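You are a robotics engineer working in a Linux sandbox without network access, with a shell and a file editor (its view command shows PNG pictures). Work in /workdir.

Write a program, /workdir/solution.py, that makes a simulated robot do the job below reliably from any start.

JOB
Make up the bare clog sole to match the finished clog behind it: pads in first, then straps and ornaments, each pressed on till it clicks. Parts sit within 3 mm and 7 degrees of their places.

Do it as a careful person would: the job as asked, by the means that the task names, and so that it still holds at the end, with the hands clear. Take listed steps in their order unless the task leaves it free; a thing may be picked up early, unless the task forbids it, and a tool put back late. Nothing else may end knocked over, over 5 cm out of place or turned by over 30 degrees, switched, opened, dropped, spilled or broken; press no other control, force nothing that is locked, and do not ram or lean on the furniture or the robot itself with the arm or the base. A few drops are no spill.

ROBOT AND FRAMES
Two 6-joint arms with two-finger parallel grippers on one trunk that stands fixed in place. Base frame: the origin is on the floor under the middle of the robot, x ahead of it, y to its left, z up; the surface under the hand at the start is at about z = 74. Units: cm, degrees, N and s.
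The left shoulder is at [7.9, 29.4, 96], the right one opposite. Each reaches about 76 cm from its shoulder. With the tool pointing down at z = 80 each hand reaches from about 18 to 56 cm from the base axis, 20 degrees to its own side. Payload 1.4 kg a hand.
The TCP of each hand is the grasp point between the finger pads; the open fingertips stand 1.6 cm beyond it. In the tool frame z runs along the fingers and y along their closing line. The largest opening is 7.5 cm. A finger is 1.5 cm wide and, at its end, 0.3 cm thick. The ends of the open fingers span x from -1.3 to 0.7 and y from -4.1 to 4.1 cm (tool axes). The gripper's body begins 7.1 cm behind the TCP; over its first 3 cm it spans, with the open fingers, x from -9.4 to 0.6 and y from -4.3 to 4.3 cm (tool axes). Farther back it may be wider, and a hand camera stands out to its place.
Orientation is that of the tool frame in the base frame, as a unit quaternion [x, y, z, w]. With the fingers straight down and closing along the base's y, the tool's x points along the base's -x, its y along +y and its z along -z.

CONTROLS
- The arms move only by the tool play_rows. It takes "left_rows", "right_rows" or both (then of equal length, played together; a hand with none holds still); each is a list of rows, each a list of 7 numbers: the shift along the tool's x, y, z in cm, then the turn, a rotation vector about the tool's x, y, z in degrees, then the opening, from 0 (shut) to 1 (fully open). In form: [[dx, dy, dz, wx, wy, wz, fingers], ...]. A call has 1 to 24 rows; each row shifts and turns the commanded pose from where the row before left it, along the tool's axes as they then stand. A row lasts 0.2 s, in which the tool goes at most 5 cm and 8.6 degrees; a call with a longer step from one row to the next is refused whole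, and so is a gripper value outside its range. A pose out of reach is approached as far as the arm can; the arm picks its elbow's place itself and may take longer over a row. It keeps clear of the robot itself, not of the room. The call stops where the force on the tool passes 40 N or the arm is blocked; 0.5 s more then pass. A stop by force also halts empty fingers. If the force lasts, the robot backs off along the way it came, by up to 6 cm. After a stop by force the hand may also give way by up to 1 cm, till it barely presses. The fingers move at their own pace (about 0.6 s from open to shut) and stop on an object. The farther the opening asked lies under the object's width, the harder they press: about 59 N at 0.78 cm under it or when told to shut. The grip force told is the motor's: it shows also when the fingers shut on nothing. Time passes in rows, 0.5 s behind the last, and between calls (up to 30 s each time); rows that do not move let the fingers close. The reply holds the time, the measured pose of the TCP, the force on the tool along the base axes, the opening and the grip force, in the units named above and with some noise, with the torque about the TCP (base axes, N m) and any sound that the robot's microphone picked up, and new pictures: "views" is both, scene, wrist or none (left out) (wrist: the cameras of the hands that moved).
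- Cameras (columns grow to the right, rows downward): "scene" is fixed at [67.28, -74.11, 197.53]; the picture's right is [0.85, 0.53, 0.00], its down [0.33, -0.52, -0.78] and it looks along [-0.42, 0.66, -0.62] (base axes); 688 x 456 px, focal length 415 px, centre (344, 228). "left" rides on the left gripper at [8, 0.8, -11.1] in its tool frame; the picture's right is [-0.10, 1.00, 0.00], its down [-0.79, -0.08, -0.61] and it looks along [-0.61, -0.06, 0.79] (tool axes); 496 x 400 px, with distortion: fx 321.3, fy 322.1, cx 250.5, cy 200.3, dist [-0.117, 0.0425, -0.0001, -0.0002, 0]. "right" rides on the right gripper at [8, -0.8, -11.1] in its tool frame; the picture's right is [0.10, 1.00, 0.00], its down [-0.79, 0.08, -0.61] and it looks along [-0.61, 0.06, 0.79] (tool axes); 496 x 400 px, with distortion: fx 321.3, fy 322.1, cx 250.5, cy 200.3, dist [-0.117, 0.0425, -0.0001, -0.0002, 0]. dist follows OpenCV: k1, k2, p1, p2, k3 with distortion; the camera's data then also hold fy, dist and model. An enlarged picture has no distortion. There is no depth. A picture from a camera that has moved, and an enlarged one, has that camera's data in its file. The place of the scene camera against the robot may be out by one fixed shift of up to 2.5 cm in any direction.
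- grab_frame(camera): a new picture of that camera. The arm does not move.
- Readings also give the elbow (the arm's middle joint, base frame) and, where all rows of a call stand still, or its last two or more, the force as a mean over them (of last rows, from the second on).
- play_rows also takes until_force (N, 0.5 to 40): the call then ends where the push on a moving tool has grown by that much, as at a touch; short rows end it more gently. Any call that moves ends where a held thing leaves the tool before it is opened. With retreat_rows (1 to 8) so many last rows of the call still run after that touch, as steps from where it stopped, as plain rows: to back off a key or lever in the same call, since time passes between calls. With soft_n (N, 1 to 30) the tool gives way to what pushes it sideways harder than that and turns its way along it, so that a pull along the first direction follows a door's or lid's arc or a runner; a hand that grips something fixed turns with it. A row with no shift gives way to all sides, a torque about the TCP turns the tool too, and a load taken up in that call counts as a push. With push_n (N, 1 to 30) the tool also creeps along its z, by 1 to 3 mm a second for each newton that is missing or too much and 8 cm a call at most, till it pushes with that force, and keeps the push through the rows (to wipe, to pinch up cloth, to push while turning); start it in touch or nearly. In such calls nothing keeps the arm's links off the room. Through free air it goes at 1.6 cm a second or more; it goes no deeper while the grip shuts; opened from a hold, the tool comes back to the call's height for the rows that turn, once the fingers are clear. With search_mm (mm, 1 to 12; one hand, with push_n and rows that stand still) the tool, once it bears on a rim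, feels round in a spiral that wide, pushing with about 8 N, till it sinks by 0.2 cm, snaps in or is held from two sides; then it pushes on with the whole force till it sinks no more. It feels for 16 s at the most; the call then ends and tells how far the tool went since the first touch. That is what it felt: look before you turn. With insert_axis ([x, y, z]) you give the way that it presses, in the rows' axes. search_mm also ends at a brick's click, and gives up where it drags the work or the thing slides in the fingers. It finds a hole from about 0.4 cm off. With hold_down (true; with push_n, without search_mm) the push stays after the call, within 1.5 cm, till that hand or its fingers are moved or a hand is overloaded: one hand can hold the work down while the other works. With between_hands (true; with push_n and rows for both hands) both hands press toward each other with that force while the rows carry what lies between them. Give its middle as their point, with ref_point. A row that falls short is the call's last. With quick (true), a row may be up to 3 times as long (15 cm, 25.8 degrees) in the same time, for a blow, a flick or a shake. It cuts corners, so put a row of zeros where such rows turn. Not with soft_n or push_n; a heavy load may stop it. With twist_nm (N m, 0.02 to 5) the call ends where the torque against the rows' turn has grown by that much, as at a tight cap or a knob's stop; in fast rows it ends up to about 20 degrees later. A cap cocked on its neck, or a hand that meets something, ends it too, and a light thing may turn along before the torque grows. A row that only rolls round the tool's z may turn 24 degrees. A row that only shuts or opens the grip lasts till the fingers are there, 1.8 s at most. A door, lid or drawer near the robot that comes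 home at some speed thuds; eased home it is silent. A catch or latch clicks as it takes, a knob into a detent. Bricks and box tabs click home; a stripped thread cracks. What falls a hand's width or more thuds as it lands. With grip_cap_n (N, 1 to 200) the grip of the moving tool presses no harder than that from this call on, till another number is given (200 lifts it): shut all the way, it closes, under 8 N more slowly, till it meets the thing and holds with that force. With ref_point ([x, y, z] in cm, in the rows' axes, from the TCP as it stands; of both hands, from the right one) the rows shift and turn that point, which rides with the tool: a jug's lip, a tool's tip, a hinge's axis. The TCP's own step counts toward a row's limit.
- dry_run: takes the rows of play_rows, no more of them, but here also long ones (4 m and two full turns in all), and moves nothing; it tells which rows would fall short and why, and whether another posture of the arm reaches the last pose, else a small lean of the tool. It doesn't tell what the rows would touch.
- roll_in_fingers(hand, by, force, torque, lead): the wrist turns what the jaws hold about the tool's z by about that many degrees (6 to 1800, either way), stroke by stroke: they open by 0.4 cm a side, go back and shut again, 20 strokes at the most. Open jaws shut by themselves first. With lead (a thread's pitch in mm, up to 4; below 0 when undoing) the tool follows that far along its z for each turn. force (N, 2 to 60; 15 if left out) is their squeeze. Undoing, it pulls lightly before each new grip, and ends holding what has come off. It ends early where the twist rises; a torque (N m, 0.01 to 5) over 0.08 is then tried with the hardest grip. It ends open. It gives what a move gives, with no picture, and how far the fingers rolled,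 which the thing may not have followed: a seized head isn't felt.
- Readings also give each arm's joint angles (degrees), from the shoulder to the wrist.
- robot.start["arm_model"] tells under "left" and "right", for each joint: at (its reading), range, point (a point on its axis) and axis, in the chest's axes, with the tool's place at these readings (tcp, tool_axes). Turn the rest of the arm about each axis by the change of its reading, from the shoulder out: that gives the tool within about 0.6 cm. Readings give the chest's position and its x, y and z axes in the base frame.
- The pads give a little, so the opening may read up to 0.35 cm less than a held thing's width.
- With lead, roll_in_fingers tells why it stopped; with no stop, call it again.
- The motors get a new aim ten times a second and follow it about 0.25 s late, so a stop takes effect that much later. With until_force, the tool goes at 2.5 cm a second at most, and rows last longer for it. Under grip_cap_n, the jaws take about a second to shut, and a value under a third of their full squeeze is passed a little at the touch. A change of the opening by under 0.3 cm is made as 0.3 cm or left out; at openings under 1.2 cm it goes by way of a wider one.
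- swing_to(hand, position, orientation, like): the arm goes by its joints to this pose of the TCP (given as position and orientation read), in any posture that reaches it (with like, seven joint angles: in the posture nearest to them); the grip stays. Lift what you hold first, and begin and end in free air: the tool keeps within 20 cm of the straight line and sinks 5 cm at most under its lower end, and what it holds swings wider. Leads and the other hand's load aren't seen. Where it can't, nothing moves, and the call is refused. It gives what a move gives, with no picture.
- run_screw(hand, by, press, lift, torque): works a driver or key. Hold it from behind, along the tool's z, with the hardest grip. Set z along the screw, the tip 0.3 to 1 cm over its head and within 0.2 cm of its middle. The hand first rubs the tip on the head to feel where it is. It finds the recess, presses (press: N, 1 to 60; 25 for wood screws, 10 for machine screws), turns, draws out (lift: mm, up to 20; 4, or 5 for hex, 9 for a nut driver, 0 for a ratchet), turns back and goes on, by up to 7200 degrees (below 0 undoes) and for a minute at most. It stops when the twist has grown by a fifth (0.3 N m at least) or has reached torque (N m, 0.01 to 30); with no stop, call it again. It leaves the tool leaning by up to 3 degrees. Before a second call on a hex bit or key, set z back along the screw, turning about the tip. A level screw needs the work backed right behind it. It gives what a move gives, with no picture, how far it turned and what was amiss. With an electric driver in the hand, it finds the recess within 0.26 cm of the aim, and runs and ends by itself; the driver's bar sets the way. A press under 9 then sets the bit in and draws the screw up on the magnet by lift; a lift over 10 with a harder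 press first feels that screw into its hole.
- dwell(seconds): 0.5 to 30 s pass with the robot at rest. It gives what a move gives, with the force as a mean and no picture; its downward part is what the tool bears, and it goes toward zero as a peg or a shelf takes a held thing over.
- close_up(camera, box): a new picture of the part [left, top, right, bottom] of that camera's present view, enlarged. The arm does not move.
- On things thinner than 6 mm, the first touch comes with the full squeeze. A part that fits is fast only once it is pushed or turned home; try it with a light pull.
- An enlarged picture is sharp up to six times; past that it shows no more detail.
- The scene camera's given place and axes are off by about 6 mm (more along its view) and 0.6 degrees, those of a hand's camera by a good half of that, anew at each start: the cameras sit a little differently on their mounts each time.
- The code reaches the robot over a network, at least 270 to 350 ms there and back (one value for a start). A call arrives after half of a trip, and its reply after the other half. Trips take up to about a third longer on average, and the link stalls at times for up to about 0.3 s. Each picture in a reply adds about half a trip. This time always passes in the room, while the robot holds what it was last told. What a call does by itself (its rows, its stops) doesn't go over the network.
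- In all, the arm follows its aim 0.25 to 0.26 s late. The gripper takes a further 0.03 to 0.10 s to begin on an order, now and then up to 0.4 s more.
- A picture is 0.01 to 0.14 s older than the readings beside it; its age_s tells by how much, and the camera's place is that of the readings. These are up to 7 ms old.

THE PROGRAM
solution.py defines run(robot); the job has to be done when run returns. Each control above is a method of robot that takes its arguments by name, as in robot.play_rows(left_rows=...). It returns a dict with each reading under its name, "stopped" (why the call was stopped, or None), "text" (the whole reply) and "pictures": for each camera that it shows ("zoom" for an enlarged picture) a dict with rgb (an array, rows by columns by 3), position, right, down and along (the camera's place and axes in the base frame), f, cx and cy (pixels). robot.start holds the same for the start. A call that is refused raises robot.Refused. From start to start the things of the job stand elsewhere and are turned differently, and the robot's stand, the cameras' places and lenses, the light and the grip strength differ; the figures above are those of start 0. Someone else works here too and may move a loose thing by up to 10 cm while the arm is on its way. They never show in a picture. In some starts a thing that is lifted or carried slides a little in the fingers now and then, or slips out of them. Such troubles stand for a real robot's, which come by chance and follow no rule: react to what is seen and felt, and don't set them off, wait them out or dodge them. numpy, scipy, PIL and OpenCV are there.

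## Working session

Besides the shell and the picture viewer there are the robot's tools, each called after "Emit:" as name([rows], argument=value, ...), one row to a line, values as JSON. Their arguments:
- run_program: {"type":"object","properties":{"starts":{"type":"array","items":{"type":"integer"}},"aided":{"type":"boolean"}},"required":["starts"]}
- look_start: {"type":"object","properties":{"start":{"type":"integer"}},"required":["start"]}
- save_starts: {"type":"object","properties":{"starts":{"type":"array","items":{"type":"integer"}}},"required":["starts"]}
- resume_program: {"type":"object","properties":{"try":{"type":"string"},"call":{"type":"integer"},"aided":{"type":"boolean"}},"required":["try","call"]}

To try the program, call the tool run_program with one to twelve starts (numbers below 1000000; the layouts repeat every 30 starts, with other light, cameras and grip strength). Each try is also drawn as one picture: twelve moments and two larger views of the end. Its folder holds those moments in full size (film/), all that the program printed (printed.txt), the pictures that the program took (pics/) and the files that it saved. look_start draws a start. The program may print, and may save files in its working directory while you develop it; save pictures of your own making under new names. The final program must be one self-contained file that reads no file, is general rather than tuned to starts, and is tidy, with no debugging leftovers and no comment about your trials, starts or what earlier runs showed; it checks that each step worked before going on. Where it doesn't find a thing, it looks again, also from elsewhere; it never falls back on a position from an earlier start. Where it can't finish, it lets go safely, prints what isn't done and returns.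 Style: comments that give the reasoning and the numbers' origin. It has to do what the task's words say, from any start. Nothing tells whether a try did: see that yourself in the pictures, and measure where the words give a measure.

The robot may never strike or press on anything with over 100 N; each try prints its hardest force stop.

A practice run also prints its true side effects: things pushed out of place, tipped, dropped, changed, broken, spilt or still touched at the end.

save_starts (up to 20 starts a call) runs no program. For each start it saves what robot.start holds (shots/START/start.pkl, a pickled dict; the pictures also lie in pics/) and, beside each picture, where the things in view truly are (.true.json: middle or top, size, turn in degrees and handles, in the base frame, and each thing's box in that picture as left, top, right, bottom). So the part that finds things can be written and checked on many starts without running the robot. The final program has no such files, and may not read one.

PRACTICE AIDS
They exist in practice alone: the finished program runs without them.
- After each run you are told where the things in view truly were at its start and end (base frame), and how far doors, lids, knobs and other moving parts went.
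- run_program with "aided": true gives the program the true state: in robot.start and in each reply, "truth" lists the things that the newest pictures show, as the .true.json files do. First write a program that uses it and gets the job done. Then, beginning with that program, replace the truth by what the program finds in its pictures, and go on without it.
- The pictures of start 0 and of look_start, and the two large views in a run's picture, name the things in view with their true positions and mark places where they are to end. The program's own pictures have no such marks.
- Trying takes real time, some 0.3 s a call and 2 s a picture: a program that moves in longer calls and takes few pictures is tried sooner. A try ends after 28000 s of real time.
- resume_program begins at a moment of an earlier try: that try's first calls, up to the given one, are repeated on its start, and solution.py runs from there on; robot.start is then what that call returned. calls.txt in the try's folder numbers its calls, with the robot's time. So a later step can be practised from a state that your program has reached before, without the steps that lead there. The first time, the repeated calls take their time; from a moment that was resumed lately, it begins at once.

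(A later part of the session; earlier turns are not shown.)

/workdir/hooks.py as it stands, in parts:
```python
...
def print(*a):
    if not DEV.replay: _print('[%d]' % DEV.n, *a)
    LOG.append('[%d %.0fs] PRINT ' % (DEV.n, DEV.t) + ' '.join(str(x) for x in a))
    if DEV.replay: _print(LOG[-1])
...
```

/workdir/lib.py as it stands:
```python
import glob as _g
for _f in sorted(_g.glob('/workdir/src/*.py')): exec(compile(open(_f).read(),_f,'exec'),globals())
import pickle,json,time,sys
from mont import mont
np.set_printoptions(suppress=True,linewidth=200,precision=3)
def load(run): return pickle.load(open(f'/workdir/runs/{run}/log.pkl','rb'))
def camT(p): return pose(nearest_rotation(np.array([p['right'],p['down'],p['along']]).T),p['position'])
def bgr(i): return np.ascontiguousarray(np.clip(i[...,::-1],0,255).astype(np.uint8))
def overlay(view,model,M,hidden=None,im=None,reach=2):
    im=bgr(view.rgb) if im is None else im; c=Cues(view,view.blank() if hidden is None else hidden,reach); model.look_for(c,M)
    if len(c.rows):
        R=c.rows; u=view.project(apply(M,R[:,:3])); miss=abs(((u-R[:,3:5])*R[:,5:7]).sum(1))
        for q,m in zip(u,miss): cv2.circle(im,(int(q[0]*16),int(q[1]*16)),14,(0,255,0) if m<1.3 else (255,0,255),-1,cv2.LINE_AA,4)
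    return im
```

```bash
cd /workdir; cat src/g_survey.py
```

```text
# ----------------------------------------------------------------------------- getting about and looking


class Survey:
    """Moves the hands through free air, and finds out with their cameras where everything is."""

    # Spots to look at, each seen with about 15 cm around it: first the middle of the mat, then its margins.
    SPOTS = [(44, 12), (30, 8), (58, 10), (56, 34), (42, 36), (28, 34), (28, -12), (42, -12), (56, -12),
             (68, -10), (56, -28), (40, -30), (24, -26), (20, 0), (20, 22), (24, 46), (42, 50), (60, 48),
             (70, 36), (68, 22), (66, 2)]

    def __init__(self, robot):
        self.arms = self.left, self.right = Arm(robot, "left"), Arm(robot, "right")
        self.bench = Bench()
        self.busy = list(self.arms)      # the arms that aren't parked
        self.sole_in_doubt = True

    def gaps(self, arm, q, opening=None):
        """How far the hand and its load would be from the known things, and above the ceiling."""
        balls = Fingers(max(arm.opening, opening or 0, arm.gap)).balls
        if arm.part:
            balls = np.vstack([balls, moved_balls(arm.held, part_balls(arm.part))])
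        balls = moved_balls(arm.tool(q), balls)
        return self.bench.clearance(balls, arm.part), (balls[:, 2] - balls[:, 3]).min() - self.bench.ceiling

    def way_up(self, arm, q, opening=None):
        """Angles that lead from these to above the ceiling.

        Backing out along the fingers keeps their place in the camera's view; where something is in
        the way of that, the hand goes straight up, and beyond its reach it raises the shoulder.
        """
        path = [q]
        while len(path) < 20:
            q = path[-1]
            tool, (gap, over) = arm.tool(q), self.gaps(arm, q, opening)
            if over > 1 and gap > 1.5:
                break
            steps = [arm.solve(goal, q, 1.0) for goal in (tool @ shift(z=-2), shift(z=2) @ tool)] + [q - (0, 2.5, 0, 0, 0, 0)]
            path.append(max((q for q in steps if q is not None), key=lambda q: min(self.gaps(arm, q, opening)[0], 1.5)))
        return path

    def go(self, arm, path, opening=None):
        arm.follow(path, opening, learn=False)
        if arm.stopped:
            raise Setback("the arm was stopped on its way")

    def travel(self, arm, goal, opening=None):
        """Rise and go to these angles by the joints, with the shoulder raised as far as is needed to clear all."""
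        rise = self.way_up(arm, arm.q)
        if len(rise) > 1:
            self.go(arm, rise[1:])
        routes = [(arm.q + up, goal + up) for degrees in (0, 3, 6, 10, 15, 22) for up in [np.array([0, -degrees, 0, 0, 0, 0])]]
        # Close to the shoulder there is no room to raise it: there the hand goes round, 32 cm out and 22 up.
        routes += [(np.r_[arm.q[0], 10, 90, 80, 90, q6], np.r_[goal[0], 10, 90, 80, 90, goal[5]]) for q6 in (arm.q[5], goal[5])]
        best = (-np.inf, None)
        for route in routes:
            path = []
            for a, b in zip((arm.q, *route), (*route, goal)):
                way = difference(arm.tool(b), arm.tool(a))
                count = int(np.ceil(max(np.linalg.norm(way[:3]) / 3, np.abs(b - a).max() / 6.5)))
                path += [a + (b - a) * (i + 1) / count for i in range(count)]
            room = min(min(np.subtract(self.gaps(arm, q, opening), (1, 0))) - 5 * (not arm.allows(q, 0)) for q in path + [goal])
            best = max(best, (room, path), key=lambda option: option[0])
            if room > 0:
                break
        self.go(arm, best[1] + [goal], opening)

    def use(self, arm):
        """Only one arm is over the work at a time; the other waits beside its shoulder, 22 cm up."""
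        for other in self.busy:
            if other is not arm:
                self.travel(other, other.solve(shift(26, 1.37 * other.points[0, 1], BENCH_Z + 23) @ DOWN))
        self.busy = [arm] if arm else []

    def look(self, arm, point, distance, yaw=0, tilt=0, roll=0):
        """A picture with the point a little above the fingertips, from as near the wished angles as can be."""
        for _, more, lean_more, scale in sorted((abs(a) / 2 + abs(b) + 60 * abs(c - 1), a, b, c) for a in (0, -25, 25)
                                                for b in range(-24, 57, 8) for c in (1, 0.85, 1.2, 1.45)):
            tool = turn(z=arm.bearing(point)) @ turn(y=-tilt - lean_more) @ turn(x=roll) @ turn(z=yaw + more) @ DOWN
            tool = shift(*(point - apply(tool @ arm.mount, scale * distance * unit(np.array([0, -0.3, 1]))))) @ tool
            q = arm.solve(tool)
            if q is not None and tilt + lean_more < 45 and min(self.gaps(arm, q)) > 2:
                self.use(arm)
                self.travel(arm, q, None if arm.part else 0.5)
                shot = arm.shoot()
                self.bench.note_mat(shot)
                return shot
        return None

    def look_at(self, point, distance, yaw=0):
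        """As look, with the nearer arm if it can."""
        for arm in sorted(self.arms, key=lambda arm: np.linalg.norm(arm.points[0] - point) - 8 * (arm in self.busy)):
            shot = self.look(arm, point, distance, yaw)
            if shot:
                return shot
        return None

    def shots(self, spots, z=BENCH_Z, distance=32):
        for spot in spots:
            shot = self.look_at(np.array([*spot, z]), distance)
            if shot:
                yield shot

    def find_sole(self):
        sole = self.bench.sole
        spots = ([] if sole.pose is None else [sole.pose[:2, 3]]) + self.SPOTS
        for shot in self.shots(spots, BENCH_Z + SOLE_HEIGHT):
            fit = search_sole(sole, shot)
            if fit:
                self.sole_in_doubt = False
                return sole.put(fit.place)
        raise Setback("the sole is nowhere to be seen")

    def calibrate(self):
        """Show each camera its own fingers and the sole from seven sides."""
        sole, sightings, finger_fits = self.bench.sole, [], []
        for arm in sorted(self.arms, key=lambda arm: arm not in self.busy):
            for yaw, tilt, roll, distance in ((0, 0, 0, 28), (50, 10, 0, 28), (75, 25, 12, 28), (10, 30, 20, 36),
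                                              (-10, 30, -20, 28), (-75, 20, -12, 28), (-45, 0, 0, 34)):
                shot = self.look(arm, sole.pose[:3, 3], distance, yaw, tilt, roll)
                fit = shot and fit_near(sole, shot, sole.pose, (2, 1.5, 3, 4), (24, 16, 10, 6, 4, 3, 2))
                if shot and fit.score < 0.8:
                    fit = search_sole(sole, shot)
                if fit:
                    sightings.append((shot, fit))
                    sole.put(fit.place)
            finger_fits += [(arm, fit) for fit in self.see_fingers(arm)]
        if min(sum(shot.arm is arm for shot, _ in sightings) for arm in self.arms) < 4 or len(finger_fits) < 2:
            raise Setback("too few of the pictures could be made out")
        place, miss = calibrate(self.arms, sightings, finger_fits)
        sole.put(place)
        if miss > 0.35:      # good pictures agree within 0.2
            raise Setback("the pictures don't agree")
        return True

    def see_fingers(self, arm):
        """Fits of the fingers' outline. Wide open, their distance apart also tells how far away they are."""
        arm.set_fingers(FULL_OPENING)
        shot = arm.shoot()
        tool, spread = inv(arm.mount), (0.4, 0.4, 0.4, 0.3, 0.3, 0.3)
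        fit = Fit(shot.fingers, [(shot.view, shot.view.blank(), np.eye(4))], tool, tool, spread, (14, 10, 6, 4, 3, 2))
        if fit.score < 0.6:
            return []
        zoom = arm.zoom(shot, arm.tool()[:3, 3], 11)
        return [Fit(zoom.fingers, [(zoom.view, zoom.view.blank(), np.eye(4))], tool, tool, spread, (4, 3, 2), fit.pose)]

    def close_up(self, shot, part, place):
        return shot.arm.zoom(shot, apply(place, part.solid.points.mean(0)), 1.6 * np.ptp(part.solid.points, axis=0).max() + 3)

    def confirm(self, part, shot, place):
        """Refit a likely part in an enlarged picture; gives its pose if it fits well, and better than the other pad."""
        zoom, others = self.close_up(shot, part, place), self.bench.in_front(part, place, shot)
        rivals = [pad for pad in self.bench.pads if isinstance(part, Pad) and pad is not part and not pad.seated]
        fits = [fit_part(kind, zoom, place, (0.5, 0.2, 1, 10), (12, 8, 5, 3, 2), others) for kind in [part] + rivals]
        return fits[0].place if fits[0].merit > 0.45 and fits[0].merit >= max(fit.merit for fit in fits) else None

    def find_pattern(self, clog):
        """Find the finished clog behind the sole, by way of its red or its blue strap."""
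        x, y = self.bench.sole.pose[:2, 3]
        top = BENCH_Z + RISER[2] + SOLE_HEIGHT
        for shot in self.shots([(max(x + 18, 60) + a, y + b) for a in (0, 8, -8) for b in (0, -12, 12)], top):
            guesses = [fit.place @ turn(z=spin) @ inv(strap.seat) for strap in clog.parts[-2:] for spin in (0, 180)
                       for fit in search_part(strap, shot, top - strap.depth)[:1] if lean(fit.place) < 45]
            fits = [fit_near(clog, shot, guess, (1, 0.3, 1, 6), (12, 8, 6, 4, 3, 2)) for guess in guesses]
            fit = max(fits, key=lambda fit: fit.count, default=None)
            if fit and fit.score > 0.45 and fit.count > 50:
                return clog.put(fit.place)
        raise Setback("the finished clog is nowhere to be seen")

    def read_pattern(self):
        """Read off which strap of the finished clog carries the flower, and how that is turned."""
        bench = self.bench
        pads, straps, (*_, flower) = make_parts()
        clog, half = Sole(pads + straps), np.array(RISER) / 2
        for part in clog.parts:
            part.seated = True
        self.find_pattern(clog)
        bench.pattern = [Block(clog.pose, (-half[0], -half[1], -RISER[2] - SOLE_HEIGHT), (half[0], half[1], 0)),
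                         Block(clog.pose, (-0.5, -4.5, 0), (10.2, 4.5, 6.4))]
        bench.ceiling = BENCH_Z + CLOG_HEIGHT
        for distance, yaw in ((24, 0), (30, 30), (30, -30), (38, 0)):
            crown = apply(straps[1].pose, (0, 0, straps[1].height + 1))
            shot = self.look_at(crown, distance, yaw)
            if shot:
                clog.put(fit_near(clog, shot, clog.pose, (1, 0.5, 1, 3), (14, 10, 6, 4, 3, 2)).place)
                zoom = shot.arm.zoom(shot, crown, 13)
                fits = [(fit_part(flower, zoom, strap.pose @ shift(z=strap.height) @ turn(z=spin), (0.5, 0.4, 1, 15),
                                  (20, 12, 8, 5, 3, 2)), i) for i, strap in enumerate(straps) for spin in (0, 15, 30, 45)]
                fit, chosen = max(fits, key=lambda pair: pair[0].merit)
                if fit.merit > 0.4 and fit.shown > 0.9:
                    break
        else:
            raise Setback("the finished clog's ornaments can't be made out")
        *brass, flower = bench.ornaments
        for i, strap in enumerate(bench.straps):
            ornament = flower if i == chosen else brass.pop()
            ornament.strap, ornament.seat = strap, strap.seat @ shift(z=strap.height + 0.06)
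        # From this far the turn reads to about 3 degrees, so the nearest round angle is taken.
        flower.seat = flower.seat @ turn(z=round(wrap(heading(inv(clog.pose) @ fit.place), 60), -1))
        return True

    def missing(self):
        held = [arm.part for arm in self.arms]
        bench = self.bench      # the big parts come first, since they carry brass too
        return [part for part in bench.straps + bench.pads + bench.ornaments if part.pose is None and part not in held]

    def scan(self, shot):
        """Look in a picture for the parts whose place isn't known."""
        bench, sole = self.bench, self.bench.sole
        for part in self.missing():
            fits = search_part(part, shot, BENCH_Z, bench.known())[:3]
            if part.handled:
                floor = sole.pose[2, 3] - isinstance(part, Pad) * part.depth / 2
                fits = [fit for fit in search_part(part, shot, floor, bench.known(sole)) if sole.bears(fit.place)][:2] + fits
            for fit in fits:
                part.pose = self.confirm(part, shot, fit.place)
                if part.pose is not None:
                    break

    def has_gone(self, thing, colour, shot):
        """Whether a picture shows the place of a thing, but hardly any of its colour there."""
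        seen = inv(shot.camera) @ thing.pose
        points = apply(seen, thing.solid.points)
        if points[:, 2].min() < 6 or shot.view.holds(shot.view.project(points)).mean() < 0.7:
            return False
        drawn = thing.solid.paint(shot.view, seen, shot.view.blank())
        shown = drawn & (1 - shot.hidden(self.bench.in_front(thing, thing.pose, shot)))
        return shown.sum() > 0.6 * drawn.sum() and (shown & colour_mask(shot, colour)).sum() < 0.15 * shown.sum()

    def update(self, shot):
        """Someone may have moved things: forget those that a picture shows to be gone, and look for them in it."""
        for part in self.bench.loose():
            if part.pose is not None and self.has_gone(part, part.colour, shot):
                part.lose(part.pose[:3, 3])
        self.scan(shot)

    def find_parts(self, wanted):
        """Look for the missing parts, first where they were last. Only `wanted` has to be found."""
        spots = [part.last for part in self.missing() if part.last is not None]
        shots = self.shots(spots + self.SPOTS * (wanted.pose is None))
        while self.missing() and (shot := next(shots, None)):
            self.scan(shot)
        for part in self.missing():
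            part.last = None
        if wanted.pose is None:
            raise Setback("it is nowhere to be seen")
```

```bash
cd /workdir; cat src/h_job.py; cat dev.py hooks.py sm.sh
```

```text
# ----------------------------------------------------------------------------- the job


class Job(Survey):
    """Takes the parts one by one and presses them home."""

    def __init__(self, robot):
        super().__init__(robot)
        self.planner, self.refused = Planner(self.arms, self.bench), robot.Refused

    def way_down(self, arm, tool, opening=None):
        """Angles that lead from above the ceiling to HOVER above a pose of the tool."""
        q = arm.solve(shift(z=HOVER) @ tool, margin=1.0)
        if q is None:
            raise Setback("it is out of reach")
        return self.way_up(arm, q, opening)[::-1]

    def approach(self, arm, tool, opening=None):
        """Go to where the way down to a pose begins, and check from there that all is as it was."""
        top = self.way_down(arm, tool, opening)[0]
        self.use(arm)
        self.travel(arm, top, opening)
        shot = arm.shoot()
        self.update(shot)
        return shot

    def descend(self, arm, part, place, grasp):
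        if self.planner.cost(arm, part, place, grasp, slack=True) == np.inf:
            raise Setback("the way down is no longer free")
        way = self.way_down(arm, place @ grasp.tool)
        self.go(arm, way[1:] or way)
        return arm.shoot()

    def sight(self, part, shot, expected):
        """Refit a loose part. If it has been moved, the plan for it is void."""
        if part.pose is not None:
            others = self.bench.in_front(part, part.pose, shot)
            fit = fit_part(part, shot, part.pose, (0.7, 0.15, 0.5, 6), (14, 10, 6, 4, 3, 2), others)
            if fit.shown < 0.4:      # hidden from here, so the look before has to do
                return
            part.pose = self.confirm(part, shot, fit.place) if fit.merit > 0.2 else None
        if part.pose is None:
            part.lose(expected[:3, 3])
            self.scan(shot)
        if part.pose is None or np.linalg.norm((part.pose - expected)[:3, 3]) > 2:
            raise Setback("it was not where it had been seen")
        # Found afresh, it may have come out turned by a like-looking angle.
        spin = heading(inv(part.pose) @ expected)
        part.pose = level(part.pose) @ turn(z=spin - (0 if part.symmetry == 30 else wrap(spin, part.symmetry)))

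    def see_sole(self, shot, spread=(1, 0.3, 0.7, 3), reaches=(20, 14, 10, 6, 4, 3, 2)):
        sole = self.bench.sole
        fit = fit_near(sole, shot, sole.pose, spread, reaches)
        if fit.score < 0.6:
            raise Setback("the sole was not where it had been seen")
        sole.put(fit.place)

    def see_held(self, arm, shot, slide, pivot):
        """Refit the part in the fingers. They fix it across their faces; along those it may slide and turn.

        An ornament is too small to show its distance, so its height stays as it was felt while that fits.
        """
        part, tool = arm.part, inv(arm.mount)
        zoom = self.close_up(shot, part, arm.tool() @ arm.held)
        zoom.part = shot.part = None
        guess, axes = tool @ arm.held, tool @ turn(y=np.degrees(np.arctan2(arm.held[0, 2], arm.held[2, 2])))
        spread = (slide, 0.05, 0.005 if isinstance(part, Ornament) else slide, 0.5, pivot, 0.7)
        fit = Fit(part, [zoom.sight()], guess, axes, spread, (12, 8, 5, 3, 2))
        if fit.score < 0.75:
            slid = (0.6, 0.1, 0.6, 1, 10, 2)
            starts = [Fit(part, [shot.sight()], guess, axes, slid, (10, 6, 4, 3),
                          tool @ shift(z=1) @ turn(y=angle) @ shift(z=-1) @ arm.held).pose for angle in (0, -7, 7, -16, 16)]
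            other = max((Fit(part, [zoom.sight()], guess, axes, slid, (8, 5, 3, 2), start) for start in starts),
                        key=lambda fit: fit.count)
            fit = other if other.count > 1.3 * fit.count else fit
        if fit.score < 0.3:
            raise Setback("it can't be made out in the fingers")
        shot.part = part
        shot.held = arm.held = arm.mount @ fit.pose
        return fit

    def feel_height(self, arm, part, grasp):
        """A flat part is held by its top 4 to 6 mm. To get that right, the fingertips touch what it lies on."""
        arm.glide(shift(z=0.2) @ part.pose @ grasp.tool)
        touched, felt = arm.touch_down(2), Fingers.lowest(arm.tool())[2] - self.bench.in_recess(part) * part.depth / 2
        if not touched or abs(felt - part.pose[2, 3]) > 0.65:
            self.give_up(arm, part, grasp, "the fingers didn't come down beside it")
        part.pose[2, 3] = felt

    def give_up(self, arm, part, grasp, trouble):
        part.lose(arm.tool()[:3, 3])
        self.let_go(arm, grasp.opening)
        raise Setback(trouble)

    def come_over(self, part, move):
        """Come down to just above a loose part, looking at it twice on the way."""
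        arm, grasp, planned = move.arm, move.grasp, part.pose
        arm.clicked = False
        self.sight(part, self.approach(arm, planned @ grasp.tool, grasp.opening), planned)
        self.sight(part, self.descend(arm, part, part.pose, grasp), part.pose)

    def touch(self, arm, part, grasp):
        arm.glide(shift(z=0.8) @ part.pose @ grasp.tool)
        arm.clicked = False
        if not arm.touch_down(1.6):
            raise Setback("the fingertips didn't meet it")

    def drag(self, part, move):
        """The fingertips grip a part better than the mat does. A command 0.6 cm too low keeps some 5 N on it."""
        arm = move.arm
        self.come_over(part, move)
        self.touch(arm, part, move.grasp)
        way = shift(*(move.to - part.pose)[:2, 3], -0.6)
        part.lose(move.to[:3, 3])
        arm.glide(way @ arm.tool(), 0.5, learn=False)
        arm.glide(shift(z=HOVER) @ arm.tool())

    def pick(self, part, move):
        arm, grasp = move.arm, move.grasp
        self.come_over(part, move)
        if isinstance(part, Strap):
            arm.glide(part.pose @ grasp.tool)
        else:
            self.feel_height(arm, part, grasp)
        if not arm.settle_at(part.pose @ grasp.tool):
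            self.give_up(arm, part, grasp, "the fingers didn't come to rest beside it")
        arm.set_fingers(0)
        part.handled = True
        # The pads give, so the gap reads up to 0.35 less than the width held.
        if not max(grasp.width - 0.45, 0.15) < arm.gap < grasp.width + 0.25:
            self.give_up(arm, part, grasp, "the fingers didn't shut on it as they should")
        arm.part, arm.held, arm.grip_gap = part, grasp.centred(inv(arm.tool()) @ part.pose), arm.gap
        place, part.pose = part.pose, None
        if self.bench.sole.bears(place):
            self.lift_off(arm, grasp)
        arm.glide(shift(z=HOVER) @ place @ grasp.tool)
        self.see_held(arm, arm.shoot(), 0.15, 2)

    def lift_off(self, arm, grasp):
        """Lift the held part a little off the sole. If it is wedged, the sole comes along; then it is left in."""
        sole = self.bench.sole
        self.see_sole(arm.shoot())
        arm.glide(shift(z=1.3) @ arm.tool(), 0.3)
        fit = fit_near(sole, arm.shoot(), sole.pose, (0.3, 0.15, 0.4, 1), (8, 6, 4, 3, 2))
        if fit.score < 0.6 or fit.place[2, 3] - sole.pose[2, 3] > 0.35:
            arm.clicked = False
            arm.touch_down(2)
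            self.give_up(arm, arm.part, grasp, "it is wedged in the sole")

    def let_go(self, arm, opening):
        arm.relax()
        arm.part = None
        arm.set_fingers(opening)
        arm.glide(arm.tool() @ shift(z=-BACK_OUT))

    def put_down(self, move):
        arm, part = move.arm, move.arm.part
        grasp = Grasp(inv(arm.held), arm.gap)
        self.approach(arm, move.to @ grasp.tool)
        if self.bench.clearance(moved_balls(move.to, part_balls(part))) < 1:
            raise Setback("the spot for it is no longer free")
        self.descend(arm, part, move.to, grasp)
        arm.glide(shift(z=0.8) @ move.to @ grasp.tool)
        arm.clicked = False
        arm.touch_down(2)
        part.pose = level(arm.tool() @ arm.held)
        part.pose[2, 3] = level(move.to)[2, 3] if lean(move.to) > 45 else BENCH_Z
        self.let_go(arm, grasp.opening)

    def offset(self, arm, seat):
        """The held part's pose from its seat, as a step."""
        return unstep(inv(self.bench.sole.pose @ seat) @ arm.tool() @ arm.held)

    def feel_in(self, arm, seat):
        """Steer the part over its hole, bearing on the rim with about 3 N; tells whether it sank in."""
        part, sole, touches, resting = arm.part, self.bench.sole, 0, 0
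        for i in range(60):
            if i % 5 == 0:
                shot = arm.shoot()
                self.see_held(arm, shot, 0.05, 0.7)
                self.see_sole(shot, (0.15, 0.1, 0.3, 0.5), (6, 4, 3, 2))
            off = self.offset(arm, seat)
            sunk = part.depth - off[2]
            # Heights are known to 0.15 cm only, so half the depth will do if it stays there. A pad can
            # jam aslant at that depth, so it is worked for longer.
            resting = resting + 1 if sunk > part.caught / 2 else 0
            if sunk > part.caught or resting > (18 if isinstance(part, Pad) else 6) or arm.clicked:
                return True
            touching = arm.load > (0.6 if sunk > -0.2 else 1.2) * TOUCH
            touches += touching
            if touching and touches > 2 and sunk < -0.08 and isinstance(part, Ornament):
                # It bears on the stud, so it hangs lower in the fingers than it seemed to.
                tool, held = arm.tool(), arm.tool() @ arm.held
                arm.held = inv(tool) @ slid_to_height(held, apply(tool, arm.mount[:3, 3]), held[2, 3] + 0.5 * sunk)
            if touching and touches % 10 == 0:      # it may already hang in the chamfer, held by friction
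                arm.press(apply(arm.tool(), arm.held[:3, 3]), 6)
                continue
            # If it doesn't find the hole where the pictures put it, it tries in a widening spiral.
            aside = turn(z=35 * touches)[:2, 0] * np.clip(0.012 * (touches - 4), 0, 0.25)
            if not touching:
                off[2] = off[2] - 0.3 if np.linalg.norm(off[:2] - aside) < 0.2 else part.depth + 0.1
            arm.nudge(sole.pose @ seat @ shift(*aside, off[2]) @ inv(arm.held), 0.6 * (TOUCH - arm.load) * touching)
        return False

    def seat(self, move):
        arm, part, sole = move.arm, move.arm.part, self.bench.sole

        def above(height):
            return sole.pose @ move.to @ shift(z=part.depth + height)

        shot = self.approach(arm, above(0) @ inv(arm.held))
        self.see_held(arm, shot, 0.1, 1.5)
        self.see_sole(shot)
        self.see_sole(self.descend(arm, part, above(0), Grasp(inv(arm.held), arm.gap)), (0.3, 0.15, 0.4, 1), (10, 6, 4, 3, 2))
        arm.glide(above(0.4) @ inv(arm.held))
        arm.clicked = False
        found = self.feel_in(arm, move.to)
        if found:
            arm.touch_down(part.depth)
            if not isinstance(part, Pad):
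                arm.press(apply(arm.tool(), arm.held[:3, 3]), 30)
        if not (found if isinstance(part, Pad) else arm.clicked):
            self.lift_off(arm, move.grasp)
            raise Setback("it didn't click" if found else "it didn't go into its hole")
        part.seated = True
        sole.put(sole.pose)
        self.let_go(arm, move.grasp.opening)
        part.done = arm.clicked

    def gauge(self, pad):
        """A pad's pose in its seat's frame, or None if it isn't near. One picture can't tell its height from its place."""
        sole, sights = self.bench.sole, []
        pad.seated = True
        sole.put(sole.pose)
        for yaw in (50, -50):
            shot = self.look_at(apply(pad.pose, (0, 0, pad.height)), 23, yaw)
            if shot:
                self.see_sole(shot)
                zoom = shot.arm.zoom(shot, apply(pad.pose, (0, 0, pad.height)), 14)
                sights.append(zoom.sight(fit_near(sole, zoom, sole.pose, (0.2, 0.1, 0.3, 0.5), (6, 4, 3, 2)).pose @ pad.seat))
        fit = Fit(pad, sights, np.eye(4), np.eye(4), (0.5, 0.5, 0.5, 8, 8, 5), (22, 16, 12, 8, 5, 3, 2))
        return fit.pose if fit.score > 0.7 else None

    def press_pad(self, pad):
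        """The fingers that hold a pad come to rest on the sole, so it is pressed afterwards, with their shut tips.

        It makes no click, so the cameras tell whether it is down. If it leans, its high side is pressed.
        """
        for presses in range(4):
            place = self.gauge(pad)
            if place is None or np.linalg.norm(place[:2, 3]) > 0.35 or abs(heading(place)) > 6:
                break
            rim = apply(place, pad.rim[0])
            high = rim[rim[:, 2].argmax()]
            if presses and high[2] - pad.height < 0.1 + 0.06 * presses and np.linalg.norm(place[:3, 3]) < 0.25:
                return True
            point = apply(pad.pose, (*high[:2] * min(lean(place) / 5, 0.6), pad.height))
            ways = self.planner.for_pressing(self.planner.ways_to_touch(pad, point, Planner.TILTS))
            if presses == 3 or not ways:
                break
            _, arm, grasp = ways[0]
            self.see_sole(self.approach(arm, pad.pose @ grasp.tool, 0))
            self.see_sole(self.descend(arm, pad, pad.pose, grasp))
            self.touch(arm, pad, grasp)
            arm.press(Fingers.lowest(arm.tool()), 21)
            arm.glide(arm.tool() @ shift(z=-BACK_OUT))
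        pad.lose(pad.pose[:3, 3])
        return False

    def free_hands(self):
        for arm in self.arms:
            if arm.part:
                self.put_down(self.planner.way_out(arm))
        return True

    def advance(self, part):
        """Make the next move with a part, from how things now are; tells whether it is then home."""
        self.free_hands()
        self.find_parts(part)
        if self.bench.in_recess(part) and self.press_pad(part):
            part.done = True
            return True
        self.find_parts(part)
        move = self.planner.next_move(part)
        self.planner.failed.append(move)
        if move.kind == "drag":
            self.drag(part, move)
        else:
            self.pick(part, move)
            (self.seat if move.kind == "seat" else self.put_down)(move)
        self.planner.failed = [move for move in self.planner.failed[:-1] if move.kind == "seat"]
        return part.done

    def persist(self, name, attempt, times):
        """Repeat an attempt till it tells that it is done. A setback may have shifted the sole, so that is found afresh."""
        for _ in range(times):
            try:
                if self.sole_in_doubt:
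                    self.find_sole()
                if attempt():
                    return
            except (Setback, self.refused) as trouble:
                print(f"{name}: {trouble}.")
                self.sole_in_doubt = True
        raise Setback(f"{name} is given up")

    def make_up_clog(self):
        bench = self.bench
        self.persist("The calibration", self.calibrate, 4)
        self.persist("The pattern", self.read_pattern, 3)
        # Low straps go before high ones, and so do their ornaments: then the fingers have most room.
        for part in bench.pads + bench.straps + sorted(bench.ornaments, key=lambda ornament: ornament.strap.height):
            self.planner.failed = []
            self.persist("The " + part.name, lambda: self.advance(part), 16)

    def put_down_all(self):
        self.sole_in_doubt = False
        self.persist("Putting down", self.free_hands, 3)

    def park(self):
        self.use(None)


def run(robot):
    job = Job(robot)
    for stage in (job.make_up_clog, job.put_down_all, job.park):
        try:
            stage()
        except (Setback, robot.Refused) as trouble:
            print(f"{trouble}.")
    left = [part.name for part in job.bench.parts if not part.done]
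    print("Not done: " + ", ".join(left) + "." if left else "The clog is made up.")


# ============================== dev harness (not part of the final program)
import pickle, time, traceback, os, sys
np.set_printoptions(suppress=True, linewidth=200, precision=2)
class DEV:
    replies = []; fits = []; n = 0; truth = {}; job = None; t = 0; replay = False
class Rec:
    def __init__(s, robot):
        s.robot = robot; s.start = robot.start; s.Refused = getattr(robot, 'Refused', Exception); s.keep('start', {}, robot.start)
    def keep(s, name, kw, r):
        d = dict(r); DEV.t = r.get('time_s', DEV.t)
        if r.get('truth'):
            for nm in {t['name'] for t in r['truth']}: DEV.truth[nm] = [t for t in r['truth'] if t['name'] == nm]
            DEV.fresh = {t['name'] for t in r['truth']}
        DEV.n = len(DEV.replies)
        if not DEV.replay:
            d['pictures'] = {k: {**p, 'rgb': cv2.imencode('.png', p['rgb'], [16, 1])[1]} for k, p in (r.get('pictures') or {}).items()}
        DEV.replies.append((name, kw, d))
        if name != 'start':
            for l in r.get('text', '').split('\n'):
                if l and not l.startswith(('left_', 'right_', 'time', 'chest', 'left joints', 'right joints', 'stops so far')) and name == 'play_rows': say('   TEXT', l[:200])
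    def __getattr__(s, name):
        def call(**kw):
            r = getattr(s.robot, name)(**kw); s.keep(name, kw, r); return r
        return call
LOG = []
def say(*a):
    LOG.append('[%d %.0fs] ' % (DEV.n, DEV.t) + ' '.join(str(x) for x in a))
    if DEV.replay: print(LOG[-1])
TN = {'long pad': 'long clog pad', 'round pad': 'round clog pad', 'yellow strap': 'yellow clog strap', 'red strap': 'red clog strap', 'blue strap': 'blue clog strap'}
def centre(thing, place):
    if isinstance(thing, Sole): return apply(place, (0, 0, -1.7))
    return apply(place, (0, 0, (thing.height + .55) / 2 if isinstance(thing, Strap) else .45 if isinstance(thing, Ornament) else .4))
def vs_truth(thing, place):
    nm = 'bare clog sole' if isinstance(thing, Sole) else TN.get(thing.name, thing.name); c = centre(thing, place)
    if nm not in DEV.truth: return ''
    t = min(DEV.truth[nm], key=lambda t: np.linalg.norm(c - t['centre']))
    return 'vs truth%s %s yaw %.1f/%s tilt %s' % ('' if nm in DEV.fresh else '(old)', c - t['centre'], heading(place), t['yaw'], t['tilt'])
_fit_near = fit_near
def fit_near(thing, shot, place, spread, reaches, others=()):
    f = _fit_near(thing, shot, place, spread, reaches, others); DEV.fits.append((DEV.n, thing, shot, f, shot.hidden(others) if DEV.replay else None)) if DEV.replay else None
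    return f
def hook(cls, name, after=None, before=None):
    old = getattr(cls, name) if not isinstance(cls, dict) else cls[name]
    def new(*a, **k):
        if before: before(*a, **k)
        r = old(*a, **k)
        if after: after(r, *a, **k)
        return r
    if isinstance(cls, dict): cls[name] = new
    else: setattr(cls, name, new)
_run = run
def run(robot):
    t0 = time.process_time()
    try: _run(Rec(robot))
    except Exception: say('EXC', traceback.format_exc()[-1500:]); print('EXC', traceback.format_exc()[-600:])
    if not DEV.replay:
        pickle.dump(DEV.replies, open('replies.pkl', 'wb')); open('log.txt', 'w').write('\n'.join(LOG))
    print('cpu %.0f' % (time.process_time() - t0))
def dbg(thing, shot, fit):
    if DEV.replay: DEV.fits.append((DEV.n, thing, shot, fit, shot.hidden()))
class Hybrid:
    """recorded replies up to call n, then the live robot"""
    def __init__(s, robot, run, n):
        s.R = pickle.load(open('/workdir/runs/%s/replies.pkl' % run, 'rb'))[:n + 1]; s.i = 0; s.robot = robot; s.start = s.dec(s.R[0][2]); s.Refused = robot.Refused
    def dec(s, r): return {**r, 'pictures': {k: {**p, 'rgb': cv2.imdecode(p['rgb'], 1)} for k, p in r['pictures'].items()}}
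    def __getattr__(s, name):
        def call(**kw):
            s.i += 1
            if s.i < len(s.R):
                assert s.R[s.i][0] == name, ('DIVERGED', s.i, name)
                if s.i == len(s.R) - 1 and getattr(DEV, 'cut', None): DEV.cut_now = True
                return s.dec(s.R[s.i][2])
            return getattr(s.robot, name)(**kw)
        return call
def resume(run_, n):
    global run
    inner = run
    def run(robot): inner(Hybrid(robot, run_, n))
def snap(name, shot): cv2.imwrite(name + '.png', np.clip(shot.view.rgb[..., ::-1], 0, 255).astype(np.uint8))
def _cal(r, arms, sightings, ff):
    say('calib miss %.2f' % r[1], 'n', len(sightings), 'scores', [round(f.score, 2) for _, f in sightings], 'fing', [round(f.score, 2) for _, f in ff], vs_truth(DEV.job.bench.sole, r[0]))
    for a in arms: say('   ', a.side, a.offsets, a.foot, unstep(inv(a.given_mount) @ a.mount))
hook(globals(), 'calibrate', _cal)
hook(Survey, '__init__', lambda r, s, robot: setattr(DEV, 'job', s))
hook(Survey, 'read_pattern', lambda r, s: say('PATTERN', s.bench.pattern[0].pose[:3, 3], '%.1f' % heading(s.bench.pattern[0].pose), [(o.name[:3], o.strap.name[:3], round(float(heading(o.seat)), 1)) for o in s.bench.ornaments]))
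hook(Survey, 'confirm', lambda r, s, part, shot, place: say('  confirm', part.name, place[:3, 3], 'REJECTED' if r is None else 'lean %.0f ' % lean(r) + vs_truth(part, r)))
hook(Survey, 'find_parts', lambda r, s, wanted: s.missing() and say('find_parts missing', [p.name for p in s.missing()]))
hook(Survey, 'find_sole', lambda r, s: say('find_sole', s.bench.sole.pose[:3, 3], '%.1f' % heading(s.bench.sole.pose)))
hook(Survey, 'has_gone', lambda r, s, thing, colour, shot: r and say('GONE', getattr(thing, 'name', 'sole')))
hook(Planner, 'next_move', lambda m, s, part: say('MOVE', part.name, part.pose[:2, 3], 'lean %.0f' % lean(part.pose), m.arm.side, 'tilt %.0f' % (180 - lean(part.pose @ m.grasp.tool)), 'width', m.grasp.width, 'home' if m.kind == 'seat' else m.kind + ' to %s lean %.0f' % (m.to[:2, 3], lean(m.to))))
hook(Job, 'see_held', lambda r, s, arm, *a: say('  held gap %.2f' % arm.gap, unstep(arm.held @ DEV.grasp.tool), 'score %.2f' % r.score, vs_truth(arm.part, arm.tool() @ arm.held)))
hook(Job, 'feel_height', lambda r, s, arm, part, *a: say('  felt z %.2f seen %.2f' % (part.pose[2, 3], DEV.z0)), lambda s, arm, part, *a: setattr(DEV, 'z0', part.pose[2, 3]))
hook(Job, 'come_over', before=lambda s, part, move, *a: setattr(DEV, 'grasp', move.grasp))
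hook(Job, 'see_sole', lambda r, s, *a: say('  sole', s.bench.sole.pose[:3, 3], '%.1f score %.2f' % (heading(s.bench.sole.pose), DEV.lastfit.score), vs_truth(s.bench.sole, s.bench.sole.pose)))
hook(Job, 'offset', lambda r, s, arm, seat: say('    off', r, 'load %.1f' % arm.load))
hook(Job, 'feel_in', lambda r, s, arm, seat: say('IN', arm.part.name, r, 'steps', DEV.n - DEV.n0), lambda s, arm, seat: setattr(DEV, 'n0', DEV.n))
hook(Job, 'gauge', lambda r, s, pad: say('MEASURE', pad.name, None if r is None else unstep(r), 'score %.2f' % DEV.lastfit.score, vs_truth(pad, pad.pose)))
hook(Job, 'let_go', before=lambda s, arm, opening: say('  let go, load %.1f gap %.2f' % (arm.load, arm.gap)))
hook(Fit, '__init__', lambda r, s, *a, **k: setattr(DEV, 'lastfit', s))
hook(Arm, 'touch_down', lambda r, arm, far: say('  touch_down', r, 'load %.1f' % arm.load, 'clicked' if arm.clicked else ''))
hook(Arm, "settle_at", lambda r, arm, goal: say("  settle", r, "steps", DEV.n - DEV.n2, difference(arm.tool(), goal)), lambda *a: setattr(DEV, "n2", DEV.n))
def _press(r, arm, point, hardest):
    say('PRESS', [round(d[arm.side + '_wrist_force'][2]) for nm, _, d in DEV.replies[DEV.n1 + 1:]], 'CLICK' if arm.clicked else 'no click', 'STOPPED' if arm.stopped else '')
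hook(Arm, 'press', _press, lambda *a: setattr(DEV, 'n1', DEV.n))
_print = print
def print(*a):
    if not DEV.replay: _print('[%d]' % DEV.n, *a)
    LOG.append('[%d %.0fs] PRINT ' % (DEV.n, DEV.t) + ' '.join(str(x) for x in a))
    if DEV.replay: _print(LOG[-1])
def say(*a):
    LOG.append('[%d %.0fs] ' % (DEV.n, DEV.t) + ' '.join(str(x) for x in a))
    if DEV.replay: _print(LOG[-1])
hook(Arm, 'set_fingers', lambda r, arm, o: o == 0 and say('  gripped gap %.2f of %.2f' % (arm.gap, DEV.grasp.width)))
hook(Job, 'touch', before=lambda s, arm, part, grasp: say('TOUCH', arm.side, 'tilt %.0f' % (180 - lean(part.pose @ grasp.tool)), 'q', arm.q))
hook(Job, 'lift_off', lambda r, s, arm, g: say('LIFT off ok'))
#!/bin/sh
# short summary of runs
for r in "$@"; do echo "== $r"; grep -E "calib|PATTERN|MOVE|PRINT|IN |PRESS|TOUCH|LIFT|MEASURE|GONE|EXC|missing|TEXT" runs/$r/log.txt | grep -v "heard: snap" | sed -E 's/ [0-9]+s\]/]/; s/scores.*vs/vs/; s/ornament//; s/ +/ /g' | cut -c1-150; done
```

```bash
cd /workdir; cat t61.py; cat > t62.py <<'E'
import pickle,sys,numpy as np
np.set_printoptions(suppress=True,linewidth=200,precision=2)
R=pickle.load(open('runs/%s/replies.pkl'%sys.argv[1],'rb'))
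for i in range(int(sys.argv[2]),int(sys.argv[3])+1):
    nm,kw,d=R[i]
    side='left' if 'left_rows' in kw or kw.get('camera')=='left' else 'right'
    rows=kw.get(side+'_rows')
    print(i,nm,d.get('time_s'),side,'rows',None if rows is None else len(rows), '' if rows is None else np.sum(rows,0)[:6], d.get(side+'_position'), d.get(side+'_joint angles'), d.get(side+'_wrist_force'))
E
python3 t62.py 028_start19 84 103; sed -n 1,60p runs/028_start19/log.txt | cut -c1-170 | tail -32
```

```text
"""how far does the tool move during still calls, by elbow angle"""
import pickle,glob,numpy as np,sys
out=[]
for d in sorted(sum([glob.glob(f'runs/{r}*') for r in sys.argv[1:]],[])):
    R=pickle.load(open(d+'/replies.pkl','rb')); last=None
    for i,(nm,kw,r) in enumerate(R):
        if nm!='play_rows': continue
        s='left' if 'left_rows' in kw else 'right'; rows=np.array(kw[s+'_rows'])
        if last is not None and np.abs(rows[:,:6]).max()<1e-6 and not r['stopped']:
            p=np.subtract(r[s+'_position'],last[1][s+'_position']); pk=last[2]; prow=np.array(pk.get(s+'_rows',[[0]*7]))
            out.append((r[s+'_joint angles'][3],np.linalg.norm(p),d[5:],i,p.round(2),last[0]==i-1,np.linalg.norm(prow[-1,:3]).round(1),len(rows)))
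        last=(i,r,kw)
q=np.array([o[0] for o in out]); m=np.array([o[1] for o in out])
for a,b in ((0,28),(28,34),(34,40),(40,50),(50,65),(65,180)):
    k=(q>=a)&(q<b)
    if k.any(): print(a,b,k.sum(),np.percentile(m[k],[50,90,99,100]).round(2))
for o in sorted(out,key=lambda o:-o[1])[:14]: print(o[0],*o[2:])
84 play_rows 163.3 left rows 6 [ -4.18  -9.74   4.41 -11.11 -16.15 -17.85] [57.13, 8.85, 86.54] [26.1, 47.7, 0.0, 67.3, 33.7, 108.8, 25.8] [-4.2, 2.2, -0.6]
85 play_rows 164.6 left rows 2 [ 0.  0.  0.  0. -0.  0.] [57.14, 8.84, 86.55] [26.1, 47.7, 0.0, 67.2, 33.7, 108.8, 25.8] [-3.9, 3.0, -0.5]
86 close_up None left rows None  None None None
87 play_rows 167.1 left rows 5 [-0.67  0.59 11.8   0.06  1.9   0.7 ] [64.48, 9.94, 77.28] [21.8, 79.6, 0.0, 26.2, 43.7, 106.5, 22.4] [-4.5, 2.0, 1.5]
88 play_rows 168.3 left rows 2 [ 0.  0.  0.  0. -0.  0.] [64.07, 10.12, 75.18] [21.8, 82.3, 0.0, 24.9, 43.8, 106.5, 22.4] [8.5, -4.2, -3.1]
89 play_rows 170.8 left rows 7 [  2.38   0.3  -13.38  -1.79   1.34   0.26] [55.26, 8.98, 85.54] [27.0, 48.0, 0.0, 67.4, 38.1, 109.4, 26.9] [-3.3, 3.1, -2.1]
90 play_rows 172.8 left rows 6 [  5.47   3.5  -10.91  16.04  18.64  27.62] [46.22, 13.23, 94.31] [22.3, 36.5, 0.0, 63.7, 67.7, 88.6, -2.3] [-3.2, 1.1, -2.6]
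91 play_rows 174.0 left rows 2 [ 0.  0.  0.  0. -0.  0.] [46.23, 13.24, 94.34] [22.3, 36.5, 0.0, 63.7, 67.7, 88.6, -2.3] [-1.1, 0.4, -0.3]
92 play_rows 176.2 left rows 5 [-6.26  4.14  7.92 -1.34 -7.52 -5.29] [54.82, 13.92, 89.2] [17.8, 49.9, 0.0, 53.2, 57.2, 88.2, -1.6] [-4.3, 1.9, -1.2]
93 play_rows 177.4 left rows 2 [ 0.  0.  0.  0. -0.  0.] [54.83, 13.93, 89.2] [17.8, 49.9, 0.0, 53.1, 57.2, 88.2, -1.6] [-5.0, 1.6, 0.0]
94 close_up None left rows None  None None None
95 play_rows 181.3 left rows 6 [ -1.79  -4.67   2.67 -13.91 -15.86 -21.97] [57.22, 8.91, 86.7] [25.9, 47.7, 0.0, 66.7, 34.3, 108.4, 25.9] [2.9, -2.2, -0.1]
96 play_rows 182.6 left rows 2 [ 0.  0.  0. -0. -0.  0.] [57.21, 8.9, 86.7] [25.9, 47.7, 0.0, 66.7, 34.3, 108.4, 25.9] [2.1, -1.3, -0.3]
97 close_up None left rows None  None None None
98 play_rows 185.0 left rows 5 [-0.19  0.46 12.61 -0.37  2.39  1.15] [64.47, 10.31, 77.16] [21.6, 78.6, 0.0, 28.6, 42.4, 106.4, 21.7] [-1.4, 0.9, 0.9]
99 play_rows 186.2 left rows 2 [ 0.  0.  0.  0.  0. -0.] [64.46, 10.34, 76.28] [21.5, 80.0, 0.0, 27.5, 42.3, 106.5, 21.7] [7.0, -3.6, -0.7]
100 close_up None left rows None  None None None
101 close_up None left rows None  None None None
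102 play_rows 189.6 left rows 6 [  1.36   0.33 -12.11  -1.52   0.38   0.25] [56.77, 9.62, 84.97] [25.6, 49.8, 0.0, 65.9, 36.0, 108.6, 25.3] [4.0, -0.4, -1.3]
103 play_rows 191.6 left rows 6 [  6.89   2.84 -12.15  16.01  20.15  27.55] [45.51, 13.28, 94.04] [22.6, 34.8, 0.0, 67.1, 66.2, 88.5, -2.2] [1.4, -0.6, -0.6]
[101 186s]   confirm long pad [64.57  8.59 73.79] REJECTED
[101 186s] PRINT The long pad: it was not where it had been seen.
[104 193s] find_sole [53.85  8.03 77.35] -87.0
[107 196s]   confirm long pad [65.44  8.73 73.92] lean 1 vs truth [ 0.67 -0.53 -0.27] yaw 96.2/-82.0 tilt 0
[107 196s] MOVE long pad [65.68  8.67] lean 1 left tilt 43 width 0 drag to [61.68 15.59] lean 1
[110 209s]   confirm long pad [65.72  8.74 73.73] lean 1 vs truth [ 0.76 -0.43 -0.28] yaw 95.0/-82.0 tilt 0
[113 213s]   confirm long pad [65.58  8.6  73.89] lean 1 vs truth [ 0.57 -0.56 -0.09] yaw 95.7/-82.0 tilt 0
[113 213s] TOUCH left tilt 42 q [14.65 63.88 61.52 16.47 85.53 39.57]
[124 225s]   touch_down True load 3.5 
[130 237s]   confirm long pad [62.72 13.64 73.92] lean 1 vs truth [ 0.72 -0.5  -0.27] yaw 96.2/-83.0 tilt 0
[130 237s] MOVE long pad [62.92 13.6 ] lean 1 left tilt 30 width 6.2 home
[133 242s]   confirm long pad [62.82 13.67 73.78] lean 1 vs truth [ 0.6  -0.41 -0.16] yaw 96.4/-83.0 tilt 0
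[136 246s]   confirm long pad [62.87 13.6  73.91] lean 0 vs truth [ 0.68 -0.49 -0.07] yaw 96.5/-83.0 tilt 0
[146 258s]   touch_down True load 5.3 
[146 258s]   felt z 73.94 seen 73.93
[167 280s]   settle True steps 21 [-0.08 -0.   -0.06 -0.27 -0.6   0.09]
[168 282s]   gripped gap 6.05 of 6.20
[171 284s]   held gap 6.05 [-0.05  0.01 -0.   -0.09  0.92  0.29] score 0.74 vs truth [ 0.69 -0.59 -0.05] yaw 96.2/-83.0 tilt 2
[175 291s]   held gap 6.05 [-0.05  0.01  0.02 -0.02  0.59  0.24] score 0.75 vs truth [ 0.49 -0.48 -0.01] yaw 92.7/-87.0 tilt 1
[175 291s]   sole [53.9   8.01 77.43] -87.0 score 1.00 vs truth [ 0.5  -0.39  0.03] yaw -87.0/-87.0 tilt 0
[177 294s]   sole [53.88  7.89 77.44] -87.1 score 1.00 vs truth [ 0.48 -0.51  0.04] yaw -87.1/-87.0 tilt 0
[180 297s]   held gap 6.05 [-0.06  0.02  0.02  0.06  0.85  0.29] score 0.73 vs truth [ 0.51 -0.56 -0.02] yaw 92.9/-86.0 tilt 0
[180 297s]   sole [53.85  7.94 77.45] -87.1 score 1.00 vs truth [ 0.45 -0.46  0.05] yaw -87.1/-87.0 tilt 0
[180 297s]     off [-0.08 -0.1   1.12  0.15  0.38 -0.03] load 0.5
[181 299s]     off [-0.07 -0.08  1.06  0.19  0.35 -0.04] load 1.8
[182 300s]     off [ 0.01  0.01  0.77  0.22 -0.02 -0.04] load 0.2
[183 301s]     off [ 0.03  0.04  0.68  0.29 -0.11 -0.08] load 1.1
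[184 302s]     off [ 0.05  0.1   0.52  0.43 -0.21 -0.1 ] load 1.8
[187 304s]   held gap 6.05 [-0.01  0.    0.01  0.08  0.25  0.44] score 0.63 vs truth [ 0.38 -0.62 -0.1 ] yaw 92.7/-86.0 tilt 0
[187 304s]   sole [53.82  7.89 77.41] -87.1 score 0.99 vs truth [ 0.43 -0.51  0.01] yaw -87.1/-87.0 tilt 0
[187 304s]     off [ 0.02 -0.    0.38 -0.58 -0.08 -0.27] load 1.9
[188 306s]     off [ 0.04  0.03  0.36 -0.54 -0.1  -0.27] load 3.3
```

```bash
cd /workdir; cat replay.py; cat t59.py
```

```text
"""python3 replay.py RUN  : run the current src offline on the recorded replies; import for DEV.fits / show()"""
exec(open('/workdir/lib.py').read())
for _f in('dev.py','hooks.py'): exec(compile(open('/workdir/'+_f).read(),_f,'exec'),globals())
class End(BaseException): pass
def dec(r): return {**r,'pictures':{k:{**p,'rgb':cv2.imdecode(p['rgb'],1)} for k,p in r['pictures'].items()}}
class Fake:
    class Refused(Exception): pass
    def __init__(s,run,upto): s.R=pickle.load(open(f'/workdir/runs/{run}/replies.pkl','rb')); s.start=dec(s.R[0][2]); s.i=0; s.upto=upto
    def __getattr__(s,name):
        def call(**kw):
            s.i+=1
            if s.i>=len(s.R) or s.i>s.upto: raise End
            if s.R[s.i][0]!=name: print('DIVERGED at',s.i,name,s.R[s.i][0]); raise End
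            return dec(s.R[s.i][2])
        return call
def replay(r,upto=1e9):
    DEV.replay=True
    try: run(Fake(r,upto))
    except End: pass
def show(calls,out='v/a.png',cols=3,scale=1,best=True):
    ims=[];labs=[]
    for n in calls:
        F=[f for f in DEV.fits if f[0]==n]
        if not F:
            ims.append(bgr(list(DEV.replies[n][2]['pictures'].values())[0]['rgb']));labs.append(n);continue
        im=bgr(F[0][2].view.rgb); by={}
        for f in F:
            k=id(f[1]) if best else id(f)
            if k not in by or f[3].count>=by[k][3].count*.9: by[k]=f
        for _,thing,shot,f,hid in by.values(): overlay(shot.view,thing,f.pose,hid,im)
        ims.append(im); labs.append('%d '%n+' '.join('%.2f'%f[3].score for f in by.values()))
    cv2.imwrite(out,mont(ims,cols,scale,labs))
if __name__=='__main__':
    calls=[int(c) for c in sys.argv[2:]]
    if calls:
        import io,contextlib
        with contextlib.redirect_stdout(io.StringIO()): replay(sys.argv[1],max(calls))
        show(calls)
    else: replay(sys.argv[1])
import io,contextlib,sys
run_,a,b=sys.argv[1],int(sys.argv[2]),int(sys.argv[3]); sys.argv=['x']
src=open('replay.py').read().split("if __name__")[0]; exec(src)
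S=[]
def aft(r,arm,*x,**k):
    if DEV.n>=a: S.append('%d %s z %.2f tips %.2f load %4.1f q %s aim-q %s bias %s'%(DEV.n,sys._getframe(2).f_code.co_name[:5],arm.tool()[2,3],arm.tips()[:,2].min(),arm.load,arm.q[1:4],(arm.aim-arm.q)[1:4],arm.bias[1:4]))
hook(Arm,'play',aft)
with contextlib.redirect_stdout(io.StringIO()): replay(run_,b)
_print('\n'.join(S))
```

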